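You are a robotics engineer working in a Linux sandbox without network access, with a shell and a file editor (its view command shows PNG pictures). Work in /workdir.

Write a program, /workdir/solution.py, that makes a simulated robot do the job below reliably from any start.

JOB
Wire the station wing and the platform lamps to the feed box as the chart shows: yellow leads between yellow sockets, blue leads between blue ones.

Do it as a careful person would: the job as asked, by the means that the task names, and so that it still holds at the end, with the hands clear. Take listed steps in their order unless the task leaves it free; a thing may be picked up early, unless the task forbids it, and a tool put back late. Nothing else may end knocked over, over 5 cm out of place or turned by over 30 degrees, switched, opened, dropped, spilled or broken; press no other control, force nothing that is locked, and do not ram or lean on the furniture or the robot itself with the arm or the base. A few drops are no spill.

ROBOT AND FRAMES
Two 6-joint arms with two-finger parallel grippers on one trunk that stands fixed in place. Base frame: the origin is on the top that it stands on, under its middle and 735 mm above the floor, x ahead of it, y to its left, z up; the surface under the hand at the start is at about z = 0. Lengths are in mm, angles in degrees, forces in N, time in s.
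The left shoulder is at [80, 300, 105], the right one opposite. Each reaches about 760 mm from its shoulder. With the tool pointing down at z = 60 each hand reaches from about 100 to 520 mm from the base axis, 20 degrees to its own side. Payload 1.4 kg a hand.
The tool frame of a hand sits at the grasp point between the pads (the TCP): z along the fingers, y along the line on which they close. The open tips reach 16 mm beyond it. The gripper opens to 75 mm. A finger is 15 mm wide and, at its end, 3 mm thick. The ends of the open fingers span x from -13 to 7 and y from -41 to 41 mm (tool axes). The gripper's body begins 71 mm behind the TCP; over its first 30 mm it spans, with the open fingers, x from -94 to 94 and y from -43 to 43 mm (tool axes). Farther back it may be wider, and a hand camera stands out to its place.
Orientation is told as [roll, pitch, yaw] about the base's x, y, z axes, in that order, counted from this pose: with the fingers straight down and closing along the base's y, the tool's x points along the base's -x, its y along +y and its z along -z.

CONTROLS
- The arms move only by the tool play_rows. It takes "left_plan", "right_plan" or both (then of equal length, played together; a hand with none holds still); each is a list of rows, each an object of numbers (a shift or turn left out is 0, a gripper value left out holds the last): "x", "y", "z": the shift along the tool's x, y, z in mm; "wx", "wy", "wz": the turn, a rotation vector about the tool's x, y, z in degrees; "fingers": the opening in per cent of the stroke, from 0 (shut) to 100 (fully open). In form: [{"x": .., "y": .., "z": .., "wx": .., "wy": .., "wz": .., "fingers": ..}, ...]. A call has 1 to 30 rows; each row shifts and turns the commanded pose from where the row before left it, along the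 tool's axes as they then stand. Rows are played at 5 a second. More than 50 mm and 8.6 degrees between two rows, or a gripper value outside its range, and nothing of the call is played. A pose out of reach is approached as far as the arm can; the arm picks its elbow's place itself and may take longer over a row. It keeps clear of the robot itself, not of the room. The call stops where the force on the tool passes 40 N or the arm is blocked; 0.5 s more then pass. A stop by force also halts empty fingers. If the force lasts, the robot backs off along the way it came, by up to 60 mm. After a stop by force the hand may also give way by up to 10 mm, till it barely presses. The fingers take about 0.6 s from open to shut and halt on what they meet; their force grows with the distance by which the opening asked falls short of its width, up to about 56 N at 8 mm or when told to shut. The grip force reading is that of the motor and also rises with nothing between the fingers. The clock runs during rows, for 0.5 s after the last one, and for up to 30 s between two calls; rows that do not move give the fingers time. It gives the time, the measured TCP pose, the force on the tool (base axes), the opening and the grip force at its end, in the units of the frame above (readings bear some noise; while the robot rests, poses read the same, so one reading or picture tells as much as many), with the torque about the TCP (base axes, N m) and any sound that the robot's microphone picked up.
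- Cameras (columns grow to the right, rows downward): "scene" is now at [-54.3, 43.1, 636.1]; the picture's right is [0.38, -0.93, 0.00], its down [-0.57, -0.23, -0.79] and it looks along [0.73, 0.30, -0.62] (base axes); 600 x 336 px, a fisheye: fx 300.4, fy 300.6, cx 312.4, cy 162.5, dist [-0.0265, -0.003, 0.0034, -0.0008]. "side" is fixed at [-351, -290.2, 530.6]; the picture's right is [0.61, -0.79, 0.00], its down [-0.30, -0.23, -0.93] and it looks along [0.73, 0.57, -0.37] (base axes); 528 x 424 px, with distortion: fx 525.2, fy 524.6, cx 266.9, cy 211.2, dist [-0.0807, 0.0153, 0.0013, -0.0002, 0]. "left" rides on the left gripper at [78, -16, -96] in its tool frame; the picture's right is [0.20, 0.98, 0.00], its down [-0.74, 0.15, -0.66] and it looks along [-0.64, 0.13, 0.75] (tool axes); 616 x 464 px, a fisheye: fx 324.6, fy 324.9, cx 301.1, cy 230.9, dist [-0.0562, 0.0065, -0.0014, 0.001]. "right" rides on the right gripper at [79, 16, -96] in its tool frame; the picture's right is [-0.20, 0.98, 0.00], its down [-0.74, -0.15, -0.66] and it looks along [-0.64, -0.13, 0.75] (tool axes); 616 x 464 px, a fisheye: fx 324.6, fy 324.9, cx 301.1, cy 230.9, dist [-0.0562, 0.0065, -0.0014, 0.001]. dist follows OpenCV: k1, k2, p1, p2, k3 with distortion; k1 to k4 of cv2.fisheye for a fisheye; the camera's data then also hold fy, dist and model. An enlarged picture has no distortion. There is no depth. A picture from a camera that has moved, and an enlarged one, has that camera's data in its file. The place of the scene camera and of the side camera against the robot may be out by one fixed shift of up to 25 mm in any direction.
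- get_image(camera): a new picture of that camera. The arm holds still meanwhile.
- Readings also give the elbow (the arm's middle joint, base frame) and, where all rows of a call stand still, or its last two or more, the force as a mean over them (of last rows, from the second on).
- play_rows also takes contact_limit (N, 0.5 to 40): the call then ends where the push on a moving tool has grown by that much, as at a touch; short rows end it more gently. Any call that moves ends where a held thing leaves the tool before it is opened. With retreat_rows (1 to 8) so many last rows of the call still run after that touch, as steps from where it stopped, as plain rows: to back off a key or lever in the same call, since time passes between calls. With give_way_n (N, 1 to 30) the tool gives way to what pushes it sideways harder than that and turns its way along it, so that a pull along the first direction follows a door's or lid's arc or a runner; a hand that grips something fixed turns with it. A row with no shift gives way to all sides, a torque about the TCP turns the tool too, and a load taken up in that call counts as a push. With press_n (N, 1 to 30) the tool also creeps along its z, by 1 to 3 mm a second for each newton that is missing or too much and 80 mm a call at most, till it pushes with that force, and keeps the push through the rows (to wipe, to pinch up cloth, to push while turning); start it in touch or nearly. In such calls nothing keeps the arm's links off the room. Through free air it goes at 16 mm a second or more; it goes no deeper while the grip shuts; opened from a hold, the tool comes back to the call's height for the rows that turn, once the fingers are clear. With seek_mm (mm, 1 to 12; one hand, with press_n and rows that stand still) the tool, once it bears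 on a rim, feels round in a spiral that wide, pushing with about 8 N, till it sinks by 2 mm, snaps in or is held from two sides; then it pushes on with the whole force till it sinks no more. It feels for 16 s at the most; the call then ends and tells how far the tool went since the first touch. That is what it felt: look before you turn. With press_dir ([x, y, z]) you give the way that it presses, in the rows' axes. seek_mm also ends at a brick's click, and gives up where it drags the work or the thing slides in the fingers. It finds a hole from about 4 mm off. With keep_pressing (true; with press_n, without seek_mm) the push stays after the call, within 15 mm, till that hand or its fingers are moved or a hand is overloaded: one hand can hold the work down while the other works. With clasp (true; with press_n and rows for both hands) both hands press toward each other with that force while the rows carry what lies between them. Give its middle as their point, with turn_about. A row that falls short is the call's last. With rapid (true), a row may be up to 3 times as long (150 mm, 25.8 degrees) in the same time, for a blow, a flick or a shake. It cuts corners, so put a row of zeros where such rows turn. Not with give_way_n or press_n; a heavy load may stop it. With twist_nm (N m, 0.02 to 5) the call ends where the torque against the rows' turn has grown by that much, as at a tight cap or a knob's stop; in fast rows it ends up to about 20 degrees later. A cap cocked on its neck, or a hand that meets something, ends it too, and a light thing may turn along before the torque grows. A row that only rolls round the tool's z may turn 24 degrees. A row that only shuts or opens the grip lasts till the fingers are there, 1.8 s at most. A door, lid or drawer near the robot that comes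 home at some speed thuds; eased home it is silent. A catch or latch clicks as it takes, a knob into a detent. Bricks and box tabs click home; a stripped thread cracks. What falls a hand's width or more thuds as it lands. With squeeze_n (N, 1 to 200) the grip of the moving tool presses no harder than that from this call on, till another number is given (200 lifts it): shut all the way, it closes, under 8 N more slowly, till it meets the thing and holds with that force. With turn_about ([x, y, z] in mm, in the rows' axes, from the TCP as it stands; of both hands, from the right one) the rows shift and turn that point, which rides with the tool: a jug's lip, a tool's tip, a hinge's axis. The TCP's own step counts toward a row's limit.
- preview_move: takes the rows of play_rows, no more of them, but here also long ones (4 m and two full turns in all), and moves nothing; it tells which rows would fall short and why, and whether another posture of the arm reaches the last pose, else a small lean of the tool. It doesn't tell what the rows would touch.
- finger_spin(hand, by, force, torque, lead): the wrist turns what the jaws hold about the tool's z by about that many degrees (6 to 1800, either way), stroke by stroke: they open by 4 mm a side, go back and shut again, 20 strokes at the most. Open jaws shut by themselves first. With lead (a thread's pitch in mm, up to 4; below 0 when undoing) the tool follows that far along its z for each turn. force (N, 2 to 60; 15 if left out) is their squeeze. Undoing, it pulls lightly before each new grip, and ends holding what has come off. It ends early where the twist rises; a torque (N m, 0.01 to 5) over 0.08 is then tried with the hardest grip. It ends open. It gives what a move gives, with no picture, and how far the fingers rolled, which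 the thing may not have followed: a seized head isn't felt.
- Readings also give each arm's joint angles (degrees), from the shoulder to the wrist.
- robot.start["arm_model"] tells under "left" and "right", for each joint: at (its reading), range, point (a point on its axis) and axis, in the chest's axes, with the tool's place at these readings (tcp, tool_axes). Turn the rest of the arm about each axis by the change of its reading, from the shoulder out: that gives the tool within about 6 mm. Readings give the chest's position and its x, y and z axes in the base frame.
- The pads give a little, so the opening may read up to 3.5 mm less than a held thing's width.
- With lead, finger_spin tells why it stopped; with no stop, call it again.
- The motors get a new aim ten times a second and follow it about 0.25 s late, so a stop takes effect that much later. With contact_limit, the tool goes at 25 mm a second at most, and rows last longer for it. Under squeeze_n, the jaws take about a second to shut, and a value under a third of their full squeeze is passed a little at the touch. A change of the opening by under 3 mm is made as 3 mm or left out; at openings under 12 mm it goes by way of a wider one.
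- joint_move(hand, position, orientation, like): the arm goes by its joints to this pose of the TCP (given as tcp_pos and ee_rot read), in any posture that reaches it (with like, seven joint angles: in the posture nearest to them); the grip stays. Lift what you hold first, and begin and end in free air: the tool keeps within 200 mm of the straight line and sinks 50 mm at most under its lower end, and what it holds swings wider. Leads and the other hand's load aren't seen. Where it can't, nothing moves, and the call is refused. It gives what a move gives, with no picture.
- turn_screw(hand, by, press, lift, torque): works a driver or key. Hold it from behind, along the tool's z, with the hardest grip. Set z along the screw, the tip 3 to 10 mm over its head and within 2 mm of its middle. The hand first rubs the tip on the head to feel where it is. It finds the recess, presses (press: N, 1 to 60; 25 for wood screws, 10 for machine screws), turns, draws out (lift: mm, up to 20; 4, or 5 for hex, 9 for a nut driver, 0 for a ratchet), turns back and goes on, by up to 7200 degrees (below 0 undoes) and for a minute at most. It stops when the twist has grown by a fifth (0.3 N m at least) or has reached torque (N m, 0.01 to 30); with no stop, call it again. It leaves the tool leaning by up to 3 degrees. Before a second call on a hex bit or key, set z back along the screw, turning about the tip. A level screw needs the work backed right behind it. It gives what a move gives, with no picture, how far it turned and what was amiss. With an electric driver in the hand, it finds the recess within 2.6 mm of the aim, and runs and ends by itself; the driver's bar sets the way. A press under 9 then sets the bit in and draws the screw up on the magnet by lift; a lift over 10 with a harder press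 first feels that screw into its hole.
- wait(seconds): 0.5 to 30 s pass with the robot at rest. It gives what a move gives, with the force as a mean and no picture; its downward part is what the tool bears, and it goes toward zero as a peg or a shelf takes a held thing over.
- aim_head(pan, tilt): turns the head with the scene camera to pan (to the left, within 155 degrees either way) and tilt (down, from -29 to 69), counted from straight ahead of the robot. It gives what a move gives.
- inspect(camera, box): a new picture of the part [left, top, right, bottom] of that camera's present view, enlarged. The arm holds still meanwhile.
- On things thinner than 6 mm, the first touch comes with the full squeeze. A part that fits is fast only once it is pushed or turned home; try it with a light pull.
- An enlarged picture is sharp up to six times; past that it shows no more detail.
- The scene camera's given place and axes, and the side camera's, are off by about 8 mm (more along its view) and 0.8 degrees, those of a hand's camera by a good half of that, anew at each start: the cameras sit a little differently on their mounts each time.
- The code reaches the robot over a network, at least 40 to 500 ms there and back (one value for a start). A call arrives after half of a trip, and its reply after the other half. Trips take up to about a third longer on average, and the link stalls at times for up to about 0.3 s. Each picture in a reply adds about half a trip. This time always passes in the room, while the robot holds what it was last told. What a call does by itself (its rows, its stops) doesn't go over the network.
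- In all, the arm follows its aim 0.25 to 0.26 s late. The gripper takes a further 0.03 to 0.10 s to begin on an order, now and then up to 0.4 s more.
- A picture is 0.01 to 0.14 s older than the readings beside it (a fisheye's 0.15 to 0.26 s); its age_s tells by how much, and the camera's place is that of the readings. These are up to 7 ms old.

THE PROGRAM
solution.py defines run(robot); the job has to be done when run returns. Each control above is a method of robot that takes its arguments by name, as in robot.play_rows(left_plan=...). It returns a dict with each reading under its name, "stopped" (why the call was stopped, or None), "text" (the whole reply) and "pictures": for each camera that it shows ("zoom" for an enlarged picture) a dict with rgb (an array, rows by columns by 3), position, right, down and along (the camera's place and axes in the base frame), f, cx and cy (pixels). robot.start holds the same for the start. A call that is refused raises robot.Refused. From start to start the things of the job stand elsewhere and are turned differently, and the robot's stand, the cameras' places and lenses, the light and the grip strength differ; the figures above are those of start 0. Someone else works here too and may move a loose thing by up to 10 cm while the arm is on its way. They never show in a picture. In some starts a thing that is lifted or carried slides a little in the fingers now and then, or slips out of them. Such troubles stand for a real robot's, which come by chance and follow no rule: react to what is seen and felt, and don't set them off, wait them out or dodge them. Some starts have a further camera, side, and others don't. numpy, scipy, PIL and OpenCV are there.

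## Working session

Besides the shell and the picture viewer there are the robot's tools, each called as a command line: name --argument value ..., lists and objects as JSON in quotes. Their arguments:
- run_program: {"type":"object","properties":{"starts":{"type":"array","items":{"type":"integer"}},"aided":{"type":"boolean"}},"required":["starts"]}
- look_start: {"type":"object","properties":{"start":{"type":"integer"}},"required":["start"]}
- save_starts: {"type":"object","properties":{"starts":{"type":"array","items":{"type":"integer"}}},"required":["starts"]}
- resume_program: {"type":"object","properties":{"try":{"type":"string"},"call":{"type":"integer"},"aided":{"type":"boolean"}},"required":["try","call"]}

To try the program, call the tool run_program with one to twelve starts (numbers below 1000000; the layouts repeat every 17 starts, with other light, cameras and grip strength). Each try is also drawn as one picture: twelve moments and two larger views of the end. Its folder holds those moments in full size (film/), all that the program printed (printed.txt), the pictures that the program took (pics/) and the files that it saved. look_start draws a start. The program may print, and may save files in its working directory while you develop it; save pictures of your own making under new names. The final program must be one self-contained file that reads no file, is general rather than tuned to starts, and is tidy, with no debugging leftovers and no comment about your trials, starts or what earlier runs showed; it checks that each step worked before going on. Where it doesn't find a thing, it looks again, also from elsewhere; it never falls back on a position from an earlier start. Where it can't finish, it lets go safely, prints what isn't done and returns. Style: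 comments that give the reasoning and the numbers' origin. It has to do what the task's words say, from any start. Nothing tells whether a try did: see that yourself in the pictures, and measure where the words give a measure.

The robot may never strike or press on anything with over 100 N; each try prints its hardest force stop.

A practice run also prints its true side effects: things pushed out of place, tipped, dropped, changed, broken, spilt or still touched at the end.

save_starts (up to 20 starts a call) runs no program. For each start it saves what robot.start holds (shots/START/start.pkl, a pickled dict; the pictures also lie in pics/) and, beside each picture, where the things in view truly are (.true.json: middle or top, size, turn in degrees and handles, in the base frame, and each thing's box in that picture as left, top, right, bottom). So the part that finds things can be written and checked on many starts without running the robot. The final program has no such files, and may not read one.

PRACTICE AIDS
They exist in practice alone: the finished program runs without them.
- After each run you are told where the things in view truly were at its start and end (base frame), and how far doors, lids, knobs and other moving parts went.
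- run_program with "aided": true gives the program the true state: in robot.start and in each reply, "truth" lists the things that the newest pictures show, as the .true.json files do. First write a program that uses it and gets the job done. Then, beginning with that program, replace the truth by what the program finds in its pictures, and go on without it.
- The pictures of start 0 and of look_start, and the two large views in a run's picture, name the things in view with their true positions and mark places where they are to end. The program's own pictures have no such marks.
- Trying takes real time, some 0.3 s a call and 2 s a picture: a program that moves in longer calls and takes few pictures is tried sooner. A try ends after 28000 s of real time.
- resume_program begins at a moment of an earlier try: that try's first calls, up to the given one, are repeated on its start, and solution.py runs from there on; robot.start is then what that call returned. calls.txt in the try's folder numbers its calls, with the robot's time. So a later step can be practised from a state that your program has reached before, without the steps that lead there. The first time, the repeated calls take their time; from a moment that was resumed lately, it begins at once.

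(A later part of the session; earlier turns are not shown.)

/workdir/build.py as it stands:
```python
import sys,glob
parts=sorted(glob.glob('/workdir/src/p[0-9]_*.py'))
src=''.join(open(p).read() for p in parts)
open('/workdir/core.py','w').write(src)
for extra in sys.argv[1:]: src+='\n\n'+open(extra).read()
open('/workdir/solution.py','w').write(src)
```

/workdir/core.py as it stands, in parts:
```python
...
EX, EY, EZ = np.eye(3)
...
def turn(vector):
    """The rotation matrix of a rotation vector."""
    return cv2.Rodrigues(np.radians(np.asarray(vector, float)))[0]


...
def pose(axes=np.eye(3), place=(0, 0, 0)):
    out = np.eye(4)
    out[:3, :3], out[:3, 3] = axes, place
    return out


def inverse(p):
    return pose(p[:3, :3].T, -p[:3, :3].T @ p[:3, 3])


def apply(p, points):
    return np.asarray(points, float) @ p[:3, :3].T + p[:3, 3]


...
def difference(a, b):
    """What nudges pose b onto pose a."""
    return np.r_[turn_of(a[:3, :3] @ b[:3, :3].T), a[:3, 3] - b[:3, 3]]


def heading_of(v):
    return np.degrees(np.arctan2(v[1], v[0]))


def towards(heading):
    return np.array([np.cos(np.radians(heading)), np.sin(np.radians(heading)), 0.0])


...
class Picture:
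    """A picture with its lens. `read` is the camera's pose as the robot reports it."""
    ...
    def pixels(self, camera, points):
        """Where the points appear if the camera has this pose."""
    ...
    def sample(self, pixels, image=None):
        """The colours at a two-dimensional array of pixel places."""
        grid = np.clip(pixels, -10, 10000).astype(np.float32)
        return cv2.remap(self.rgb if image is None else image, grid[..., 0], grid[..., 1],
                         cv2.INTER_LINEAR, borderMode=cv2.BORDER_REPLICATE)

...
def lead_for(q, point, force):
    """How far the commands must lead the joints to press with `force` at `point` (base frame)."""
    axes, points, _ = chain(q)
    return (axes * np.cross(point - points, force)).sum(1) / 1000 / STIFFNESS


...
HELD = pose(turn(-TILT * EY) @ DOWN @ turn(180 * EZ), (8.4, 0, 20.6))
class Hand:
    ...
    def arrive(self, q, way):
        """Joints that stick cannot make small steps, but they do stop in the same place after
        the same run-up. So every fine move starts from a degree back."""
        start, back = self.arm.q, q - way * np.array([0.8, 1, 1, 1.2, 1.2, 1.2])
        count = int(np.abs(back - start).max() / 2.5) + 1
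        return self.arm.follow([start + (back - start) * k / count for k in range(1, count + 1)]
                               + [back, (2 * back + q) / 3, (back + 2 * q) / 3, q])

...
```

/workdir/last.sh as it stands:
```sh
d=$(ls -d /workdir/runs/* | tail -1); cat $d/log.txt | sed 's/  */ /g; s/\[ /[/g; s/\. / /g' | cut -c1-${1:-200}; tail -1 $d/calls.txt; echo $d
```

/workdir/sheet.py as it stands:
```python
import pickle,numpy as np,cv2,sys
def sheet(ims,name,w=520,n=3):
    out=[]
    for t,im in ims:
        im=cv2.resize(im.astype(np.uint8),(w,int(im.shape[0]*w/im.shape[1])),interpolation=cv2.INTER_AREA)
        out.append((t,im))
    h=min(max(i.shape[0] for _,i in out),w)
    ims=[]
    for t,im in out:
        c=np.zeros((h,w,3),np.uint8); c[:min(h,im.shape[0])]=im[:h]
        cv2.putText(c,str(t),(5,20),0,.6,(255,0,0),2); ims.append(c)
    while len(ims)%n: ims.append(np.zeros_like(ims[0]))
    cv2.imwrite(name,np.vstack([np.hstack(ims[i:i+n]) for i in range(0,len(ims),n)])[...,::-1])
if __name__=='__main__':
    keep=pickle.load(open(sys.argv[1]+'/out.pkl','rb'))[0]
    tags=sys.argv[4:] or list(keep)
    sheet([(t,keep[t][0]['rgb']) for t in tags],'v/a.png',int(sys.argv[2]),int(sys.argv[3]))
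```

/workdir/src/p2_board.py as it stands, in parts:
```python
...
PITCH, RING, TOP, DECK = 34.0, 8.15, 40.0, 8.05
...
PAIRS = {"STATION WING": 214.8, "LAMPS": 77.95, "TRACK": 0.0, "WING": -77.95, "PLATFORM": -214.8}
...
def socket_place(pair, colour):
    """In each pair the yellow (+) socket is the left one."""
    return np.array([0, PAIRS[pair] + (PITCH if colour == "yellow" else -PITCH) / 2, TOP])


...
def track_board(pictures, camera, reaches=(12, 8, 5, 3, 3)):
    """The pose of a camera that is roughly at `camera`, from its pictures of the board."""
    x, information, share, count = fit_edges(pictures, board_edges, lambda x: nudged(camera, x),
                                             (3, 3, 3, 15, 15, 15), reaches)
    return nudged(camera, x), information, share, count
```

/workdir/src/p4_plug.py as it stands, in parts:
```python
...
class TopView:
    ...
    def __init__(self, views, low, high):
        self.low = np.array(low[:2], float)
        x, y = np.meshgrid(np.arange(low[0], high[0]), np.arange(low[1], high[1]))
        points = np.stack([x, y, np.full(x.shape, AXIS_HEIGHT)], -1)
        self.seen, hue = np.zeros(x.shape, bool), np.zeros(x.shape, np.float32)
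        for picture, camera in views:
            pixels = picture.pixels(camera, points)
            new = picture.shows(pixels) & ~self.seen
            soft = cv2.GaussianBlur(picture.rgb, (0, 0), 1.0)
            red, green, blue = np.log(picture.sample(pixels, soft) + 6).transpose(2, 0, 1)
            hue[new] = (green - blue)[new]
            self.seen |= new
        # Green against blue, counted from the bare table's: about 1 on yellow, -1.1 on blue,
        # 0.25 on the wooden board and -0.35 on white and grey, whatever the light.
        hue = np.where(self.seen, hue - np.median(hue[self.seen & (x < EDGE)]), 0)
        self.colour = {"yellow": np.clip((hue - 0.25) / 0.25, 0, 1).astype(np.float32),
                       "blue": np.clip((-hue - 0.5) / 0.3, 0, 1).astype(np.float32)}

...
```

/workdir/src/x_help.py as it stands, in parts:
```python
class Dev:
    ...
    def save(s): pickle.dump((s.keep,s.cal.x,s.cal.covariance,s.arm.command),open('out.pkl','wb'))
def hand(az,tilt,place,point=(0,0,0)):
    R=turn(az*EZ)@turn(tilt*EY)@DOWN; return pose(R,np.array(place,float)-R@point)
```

```bash
cd /workdir && sh last.sh;  python3 sheet.py $(ls -d runs/* | tail -1) 300 5
```

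```text
start tip [-0 0.8 3.6] lean [0.2 -0.1] held [1 -0 -0.] [1.3 -0.1 1.3] F [-0.5, 0.5, 1.0] dq [0 0 0 0 0 0.] vis-pred [-0.2 0.4 -0.2] 0.89 0.77 11.6 None
line [0 0.09 0.13 -0.22 0 0 ]
down tip [-1.1 2.2 -0.1] lean [0.4 -0.6] held [2 -0 -0.] [1.3 0 1.3] F [-1.1, 1.1, 3.6] dq [0.1 0.3 0.4 -0.2 0.2 -0.1] vis-pred [0.2 0.4 0.2] 0.87 0.79 11.6 None
lead/N [0 0.33 0.28 0.91 -0.31 -0.02]
f2 tip [-0 0.2 -3.9] lean [0.3 -0.5] held [1 -0 -0.] [1.3 -0 1.2] F [-2.1, 1.5, 4.3] dq [0.1 1 0.3 -0.8 0.1 -0.1] vis-pred [0 0.3 -0 ] 0.89 0.82 11.6 None
f4 tip [-0.2 0.2 -3.9] lean [0.4 -0.5] held [1 -0 -0.] [1.3 -0 1.3] F [-0.6, 1.0, 6.0] dq [0.1 1 0.3 -0.7 0.1 -0.2] vis-pred [0.3 0.1 0.3] 0.88 0.84 11.6 None
f6 tip [-0.1 0.2 -4.6] lean [0.4 -0.6] held [1 -0 -0.] [1.3 -0 1.2] F [0.0, 0.0, 7.8] dq [0.2 1.2 0.3 -0.7 0.2 -0.2] vis-pred [0.9 0.3 0.6] 0.88 0.88 11.6 None
f8 tip [-0.1 0.3 -7.5] lean [0.5 -0.8] held [1 -0 -0.] [1.3 -0 1.2] F [1.2, 0.1, 9.5] dq [0.2 1.6 0.3 -0.7 0.2 -0.2] vis-pred [1.2 0.2 0.7] 0.86 0.8 11.6 None
f10 tip [-0 0.3 -7.7] lean [0.4 -0.8] held [1 -0 -0.] [1.3 0 1.2] F [1.8, -0.9, 10.3] dq [0.2 1.6 0.4 -0.5 0.1 -0.4] vis-pred [1.6 -1.1 1.9] 0.86 0.85 11.6 None
f12 tip [-0.2 0.3 -8.3] lean [0.5 -0.8] held [1 0 -0.] [1.3 -0 1.2] F [0.3, 0.6, 13.4] dq [0.2 1.7 0.4 -0.4 0.2 -0.4] vis-pred [1.8 -1.8 2.5] 0.85 0.82 11.6 None
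f14 tip [-0.3 0.3 -8.7] lean [0.7 -0.9] held [1 -0 -0.] [1.3 0 1.3] F [0.5, -0.3, 14.4] dq [0 1.8 0.5 -0.4 0.1 -0.6] vis-pred [0.9 -3.1 2.9] 0.85 0.85 11.6 None
f16 tip [-0.1 0.2 -8.9] lean [0.5 -0.8] held [1 0 -0.] [1.3 -0 1.2] F [1.3, -1.0, 16.7] dq [0.1 1.8 0.8 -0.3 0.2 -0.6] vis-pred [2.7 -4 4.8] 0.83 0.8 11.6 None
f18 tip [-0.4 0.3 -9.5] lean [0.8 -0.9] held [1 -0 -0.] [1.3 0 1.4] F [1.7, -0.2, 18.5] dq [0.2 2 0.8 -0.3 0.2 -0.7] vis-pred [3.3 -4.2 6.6] 0.84 0.84 11.6 None
f20 tip [-0.1 0.2 -9.6] lean [0.7 -0.9] held [1 -0 -0.] [1.3 0 1.1] F [1.6, -1.5, 19.3] dq [0.1 2.4 0.8 -0.2 0.2 -0.8] vis-pred [2.9 -5.5 9.6] 0.83 0.84 11.6 None
f22 tip [-0.4 0.4 -9.8] lean [0.7 -0.8] held [1 -0 -0.] [1.3 0 1.3] F [2.1, -1.4, 19.7] dq [0.1 2.5 0.8 -0.1 0.4 -0.8] vis-pred [2.9 -6.1 10.3] 0.82 0.85 11.6 None
f24 tip [-1.4 0.5 -14 ] lean [0.3 -0.8] held [2 1 -0.] [1.4 0.1 2.4] F [2.1, -0.7, 22.8] dq [0.1 3 0.9 -0.2 0.3 -0.7] vis-pred [3.3 -6.6 10.4] 0.76 0.73 11.6 None
end tip [-1.9 0.6 -14 ] lean [0.7 -0.9] held [2 0 0.] [1.5 0.2 2.8] F [2.1, -0.7, 22.8] dq [0.1 3 0.9 -0.2 0.3 -0.7] vis-pred [3.3 -6.6 10.4] 0.76 0.78 11.6 None
unloaded tip [4.1 -10.2 -5.2] lean [-1 2.1] held [2 0 0.] [1.5 0.2 2.7] F [0.0, -0.4, 1.6] dq [-0 2.3 0.4 -1.3 0.1 0.1] vis-pred [4.4 -9.7 8.2] 0.17 0.75 11.6 None
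open tip [4.4 -12.2 -6.3] lean [-1.1 1.6] held [2 0 0.] [1.1 0.6 2.4] F [-0.9, -1.1, 0.8] dq [0 2.3 0.4 -1.2 0.2 -0.1] vis-pred [4.7 -12.2 7.2] 0.17 0.7 21.6 None
104 96.8 s get_image
/workdir/runs/012_start7
```

View /workdir/v/a.png

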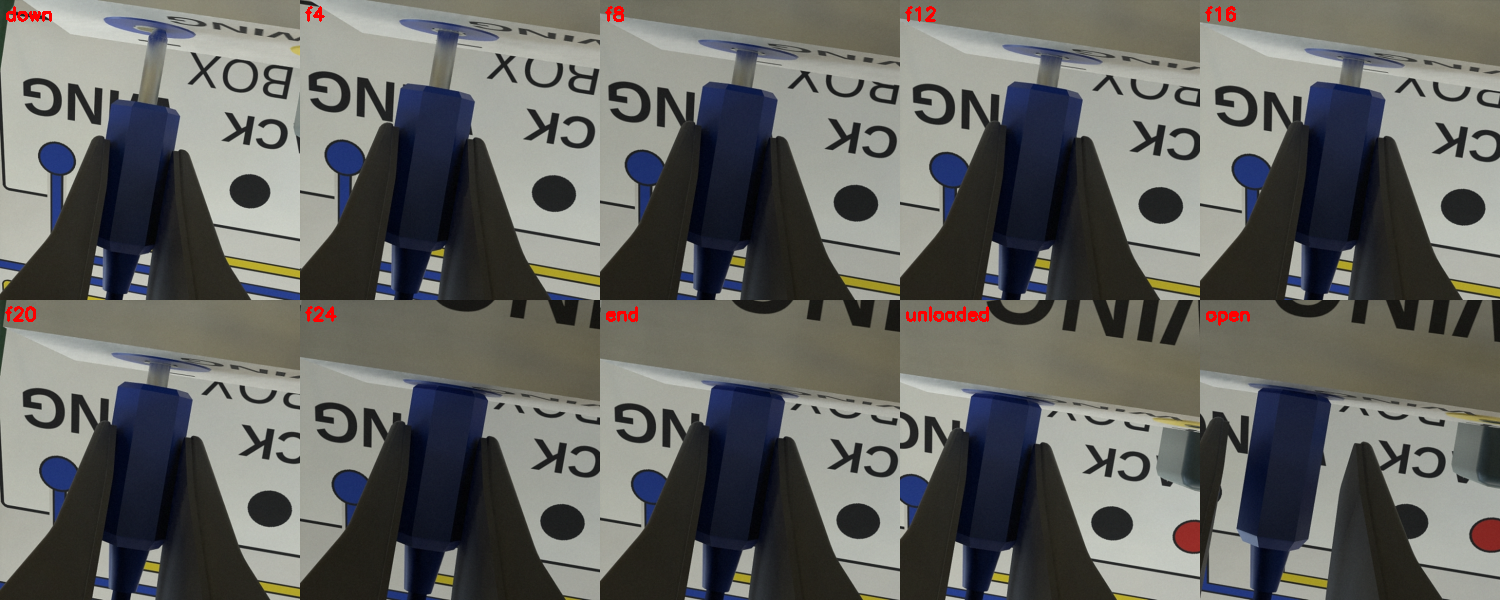

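```bash
cd /workdir
ls runs/012_start7 runs/012_start7/film; python3 -c "
from PIL import Image
im=Image.open('runs/012_start7/film.png'); print(im.size); w,h=im.size; im.crop((0,int(h*.58),w,h)).save('v/a.png')"
```

```text
runs/012_start7:
calls.txt
film
film.png
log.txt
out.pkl
pics
printed.txt
solution.py

runs/012_start7/film:
00_0s.png
01_12s.png
02_22s.png
03_33s.png
04_39s.png
05_51s.png
06_58s.png
07_68s.png
08_73s.png
09_85s.png
10_90s.png
11_97s.png
(1280, 1000)
```

View /workdir/v/a.png

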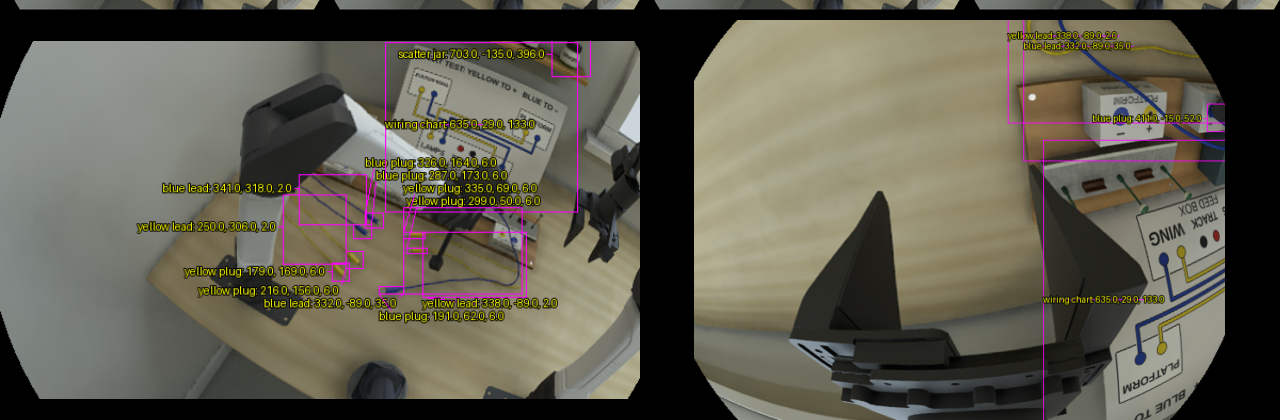

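```bash
cd /workdir && cat >> src/p2_board.py <<'E'


def hue_of(colours):
    """Green against blue: about 1 above the table's on yellow and 1.1 below it on blue,
    0.25 above on the wooden board and 0.35 below on white and grey, whatever the light."""
    return np.log((colours[..., 1] + 6) / (colours[..., 2] + 6))


def board_guesses(picture):
    """Poses in the base frame at which the board's eight yellow and blue rings meet spots
    of those colours, best first."""
    cell, low = 2.0, np.array([0.0, -600.0])
    x, y = np.meshgrid(np.arange(low[0], 900, cell), np.arange(low[1], 1000, cell))
    hue = hue_of(picture.sample(picture.pixels(picture.read, np.stack([x, y, np.full(x.shape, TOP)], -1))))
    spot = cv2.GaussianBlur(hue, (0, 0), 1.5) - cv2.GaussianBlur(hue, (0, 0), 6)
    # The camera may be out by 25 mm in 600, which moves the outer rings by a ring's radius.
    spots = {colour: cv2.blur(cv2.dilate(np.clip(sign * spot, 0, 0.25), np.ones((5, 5))), (3, 3))
             for colour, sign in (("yellow", 1), ("blue", -1))}
    guesses = []
    for heading in np.arange(-120, 120, 1.0):
        score = sum(np.roll(spots[colour], -np.round(socket_place(pair, colour)[1] * towards(heading + 90)[1::-1] / cell)
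                            .astype(int), (0, 1)) for pair in PAIRS if pair != "TRACK" for colour in spots)
        best = np.unravel_index(score.argmax(), score.shape)
        guesses.append((score[best], pose(turn(heading * EZ), (x[best], y[best], 0))))
    kept = []
    for _, guess in sorted(guesses, key=lambda g: -g[0]):
        if all(np.abs(difference(guess, other)).max() > 12 for other in kept):
            kept.append(guess)
    return kept[:3]
E
python3 - <<'E'
s=open('/workdir/src/p4_plug.py').read()
i,j=s.index('            soft = cv2.Gauss'),s.index('            self.seen |= new')
s=s[:i]+'            hue[new] = hue_of(picture.sample(pixels, cv2.GaussianBlur(picture.rgb, (0, 0), 0.8)))[new]\n'+s[j:]
i,j=s.index('        # Green against blue'),s.index('        hue = np.where(self.seen')
s=s[:i]+s[j:]
open('/workdir/src/p4_plug.py','w').write(s)
E
python3 build.py; cat > t15.py <<'E'
import pickle,json,time; from core import *
np.set_printoptions(precision=1,suppress=True,linewidth=200)
L={}
for s in range(17):
    st=pickle.load(open(f'shots/{s}/start.pkl','rb')); p=Picture(st['pictures']['scene']); t0=time.time(); o=[]
    for g in board_guesses(p):
        c,info,share,n=track_board([p],inverse(g)@p.read,(6,4,3,3)); o.append((share,n,p.read@inverse(c),g))
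    b=max(o,key=lambda a:a[0]); B=pose(turn(heading_of(b[2][:3,0])*EZ),np.r_[b[2][:2,3],0])
    tr=json.load(open(f'shots/{s}/pics/000_scene.true.json')); tr=tr if isinstance(tr,list) else list(tr.values())[0]
    pl=[(t['name'][0],apply(inverse(B),t['centre']),t['yaw']-heading_of(B[:3,0]),t['foot_top_z'][1]) for t in tr if 'plug' in t['name']]
    L[s]=(B,pl)
    print(s,[round(a[0],2) for a in o],b[2][:3,3],round(heading_of(B[:3,0]),1),st['head pan, tilt'],' '.join(f'{c}{p[0]:.0f},{p[1]:.0f}'+('!' if z>12 else '') for c,p,h,z in pl))
print(time.time()-t0); pickle.dump(L,open('layouts.pkl','wb'))
E
python3 t15.py 2>&1 | sed 's/np.float64//g'
```

```text
Traceback (most recent call last):
  File "/workdir/t15.py", line 10, in <module>
    pl=[(t['name'][0],apply(inverse(B),t['centre']),t['yaw']-heading_of(B[:3,0]),t['foot_top_z'][1]) for t in tr if 'plug' in t['name']]
                                                                                                              ^^
TypeError: 'float' object is not iterable
```

```bash
cd /workdir && python3 -c "
import json; d=json.load(open('shots/0/pics/000_scene.true.json')); print({k:type(v) for k,v in d.items()})"; sed -i 's/tr if isinstance(tr,list) else list(tr.values())\[0\]/[v for v in tr.values() if isinstance(v,list) and v and isinstance(v[0],dict)][0]/' t15.py;  python3 t15.py 2>&1 | sed 's/np.float64//g'
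```

```text
{'time_s': <class 'float'>, 'things': <class 'list'>}
0 [(0.81), (0.25), (0.18)] [487.1 206.5   6.6] -44.6 [22.2, 38.2] y-190,72 y-154,53 y-79,-60 y-42,-43 b-82,112 b-47,124 b-222,-65 b-185,-49
1 [(0.84), (0.23), (0.19)] [495.3 204.6  13.3] -45.2 [46.7, 57.1] y-177,112 y-137,114 y-72,-106 y-38,-86 b-66,34 b-32,19 b-185,-100 b-149,-83
2 [(0.76), (0.29), (0.16)] [489.7 192.5  12.7] -44.4 [43.5, 43.9] y-199,55 y-159,50 y-110,-76 y-69,-79 b-112,56 b-73,47 b-193,-141 b-157,-158
3 [(0.83), (0.27), (0.13)] [493.3 190.3  15.3] -45.2 [17.7, 44.0] y-216,40 y-177,40 y-89,-115 y-52,-101 b-112,32 b-77,11 b-228,-64 b-190,-54
4 [(0.99), (0.32), (0.33)] [399.5 375.1  -2.3] 0.1 [21.0, 61.4] y-174,129 y-134,125 y-67,-67 y-28,-56 b-60,64 b-47,43 b-202,-26 b-163,-29
5 [(0.81), (0.3), (0.28)] [480.1 191.9  27.5] -44.6 [21.9, 38.9] y-219,16 y-180,17 y-83,-88 y-42,-96 b-87,98 b-48,92 b-125,-4 b-85,-4
6 [(0.83), (0.26), (0.2)] [493.1 188.4   8.6] -45.2 [1.3, 53.0] y-203,109 y-170,87 y-88,-141 y-51,-127 b-110,8 b-71,16 b-177,-152 b-139,-143
7 [(0.96), (0.28), (0.26)] [390.1  85.2  10.8] 0.9 [30.3, 55.4] y-210,87 y-173,74 y-92,-34 y-55,-15 b-102,89 b-63,80 b-193,-19 b-161,-43
8 [(0.82), (0.17), (0.21)] [497.6 180.2  10.3] -45.3 [39.4, 59.5] y-205,144 y-167,158 y-106,-53 y-66,-56 b-129,55 b-89,53 b-239,-36 b-199,-38
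9 [(0.79), (0.3), (0.29)] [488.4 210.3   7.1] -44.7 [3.9, 50.3] y-208,37 y-171,23 y-61,-120 y-21,-126 b-64,94 b-23,91 b-213,-61 b-173,-63
10 [(0.86), (0.31), (0.34)] [489.4 210.9  13.6] -45.0 [52.4, 43.8] y-188,131 y-149,137 y-130,25 y-96,5 b-89,97 b-51,89 b-178,-57 b-139,-68
11 [(0.98), (0.27), (0.45)] [471.1 190.2  13.9] -44.1 [16.5, 68.8] y-153,139 y-114,146 y-73,-81 y-39,-102 b-132,37 b-93,34 b-229,25 b-189,20
12 [(0.99), (0.46), (0.3)] [407.3 399.5  14.9] 0.2 [42.2, 68.5] y-222,16 y-185,31 y-95,-51 y-59,-48 b-113,98 b-74,94 b-199,-78 b-159,-67
13 [(0.89), (0.38), (0.27)] [482.4 187.2   5.5] -45.7 [45.3, 68.8] y-215,95 y-178,111 y-72,-114 y-38,-93 b-104,124 b-73,149 b-93,37 b-57,56
14 [(0.83), (0.26), (0.13)] [501.7 180.9  15.5] -45.3 [-9.1, 53.5] y-206,44 y-166,50 y-115,-85 y-76,-101 b-112,51 b-74,38 b-195,-94 b-156,-81
15 [(0.8), (0.24), (0.26)] [487.9 176.4   6. ] -45.3 [-7.4, 35.5] y-208,102 y-168,97 y-159,20 y-121,32 b-103,139 b-65,125 b-87,-35 b-47,-38
16 [(0.95), (0.28), (0.16)] [403.4  90.4  32.7] -0.1 [18.5, 65.3] y-198,75 y-163,55 y-104,-135 y-64,-142 b-89,73 b-51,87 b-202,-13 b-166,-29
0.3762493133544922
```

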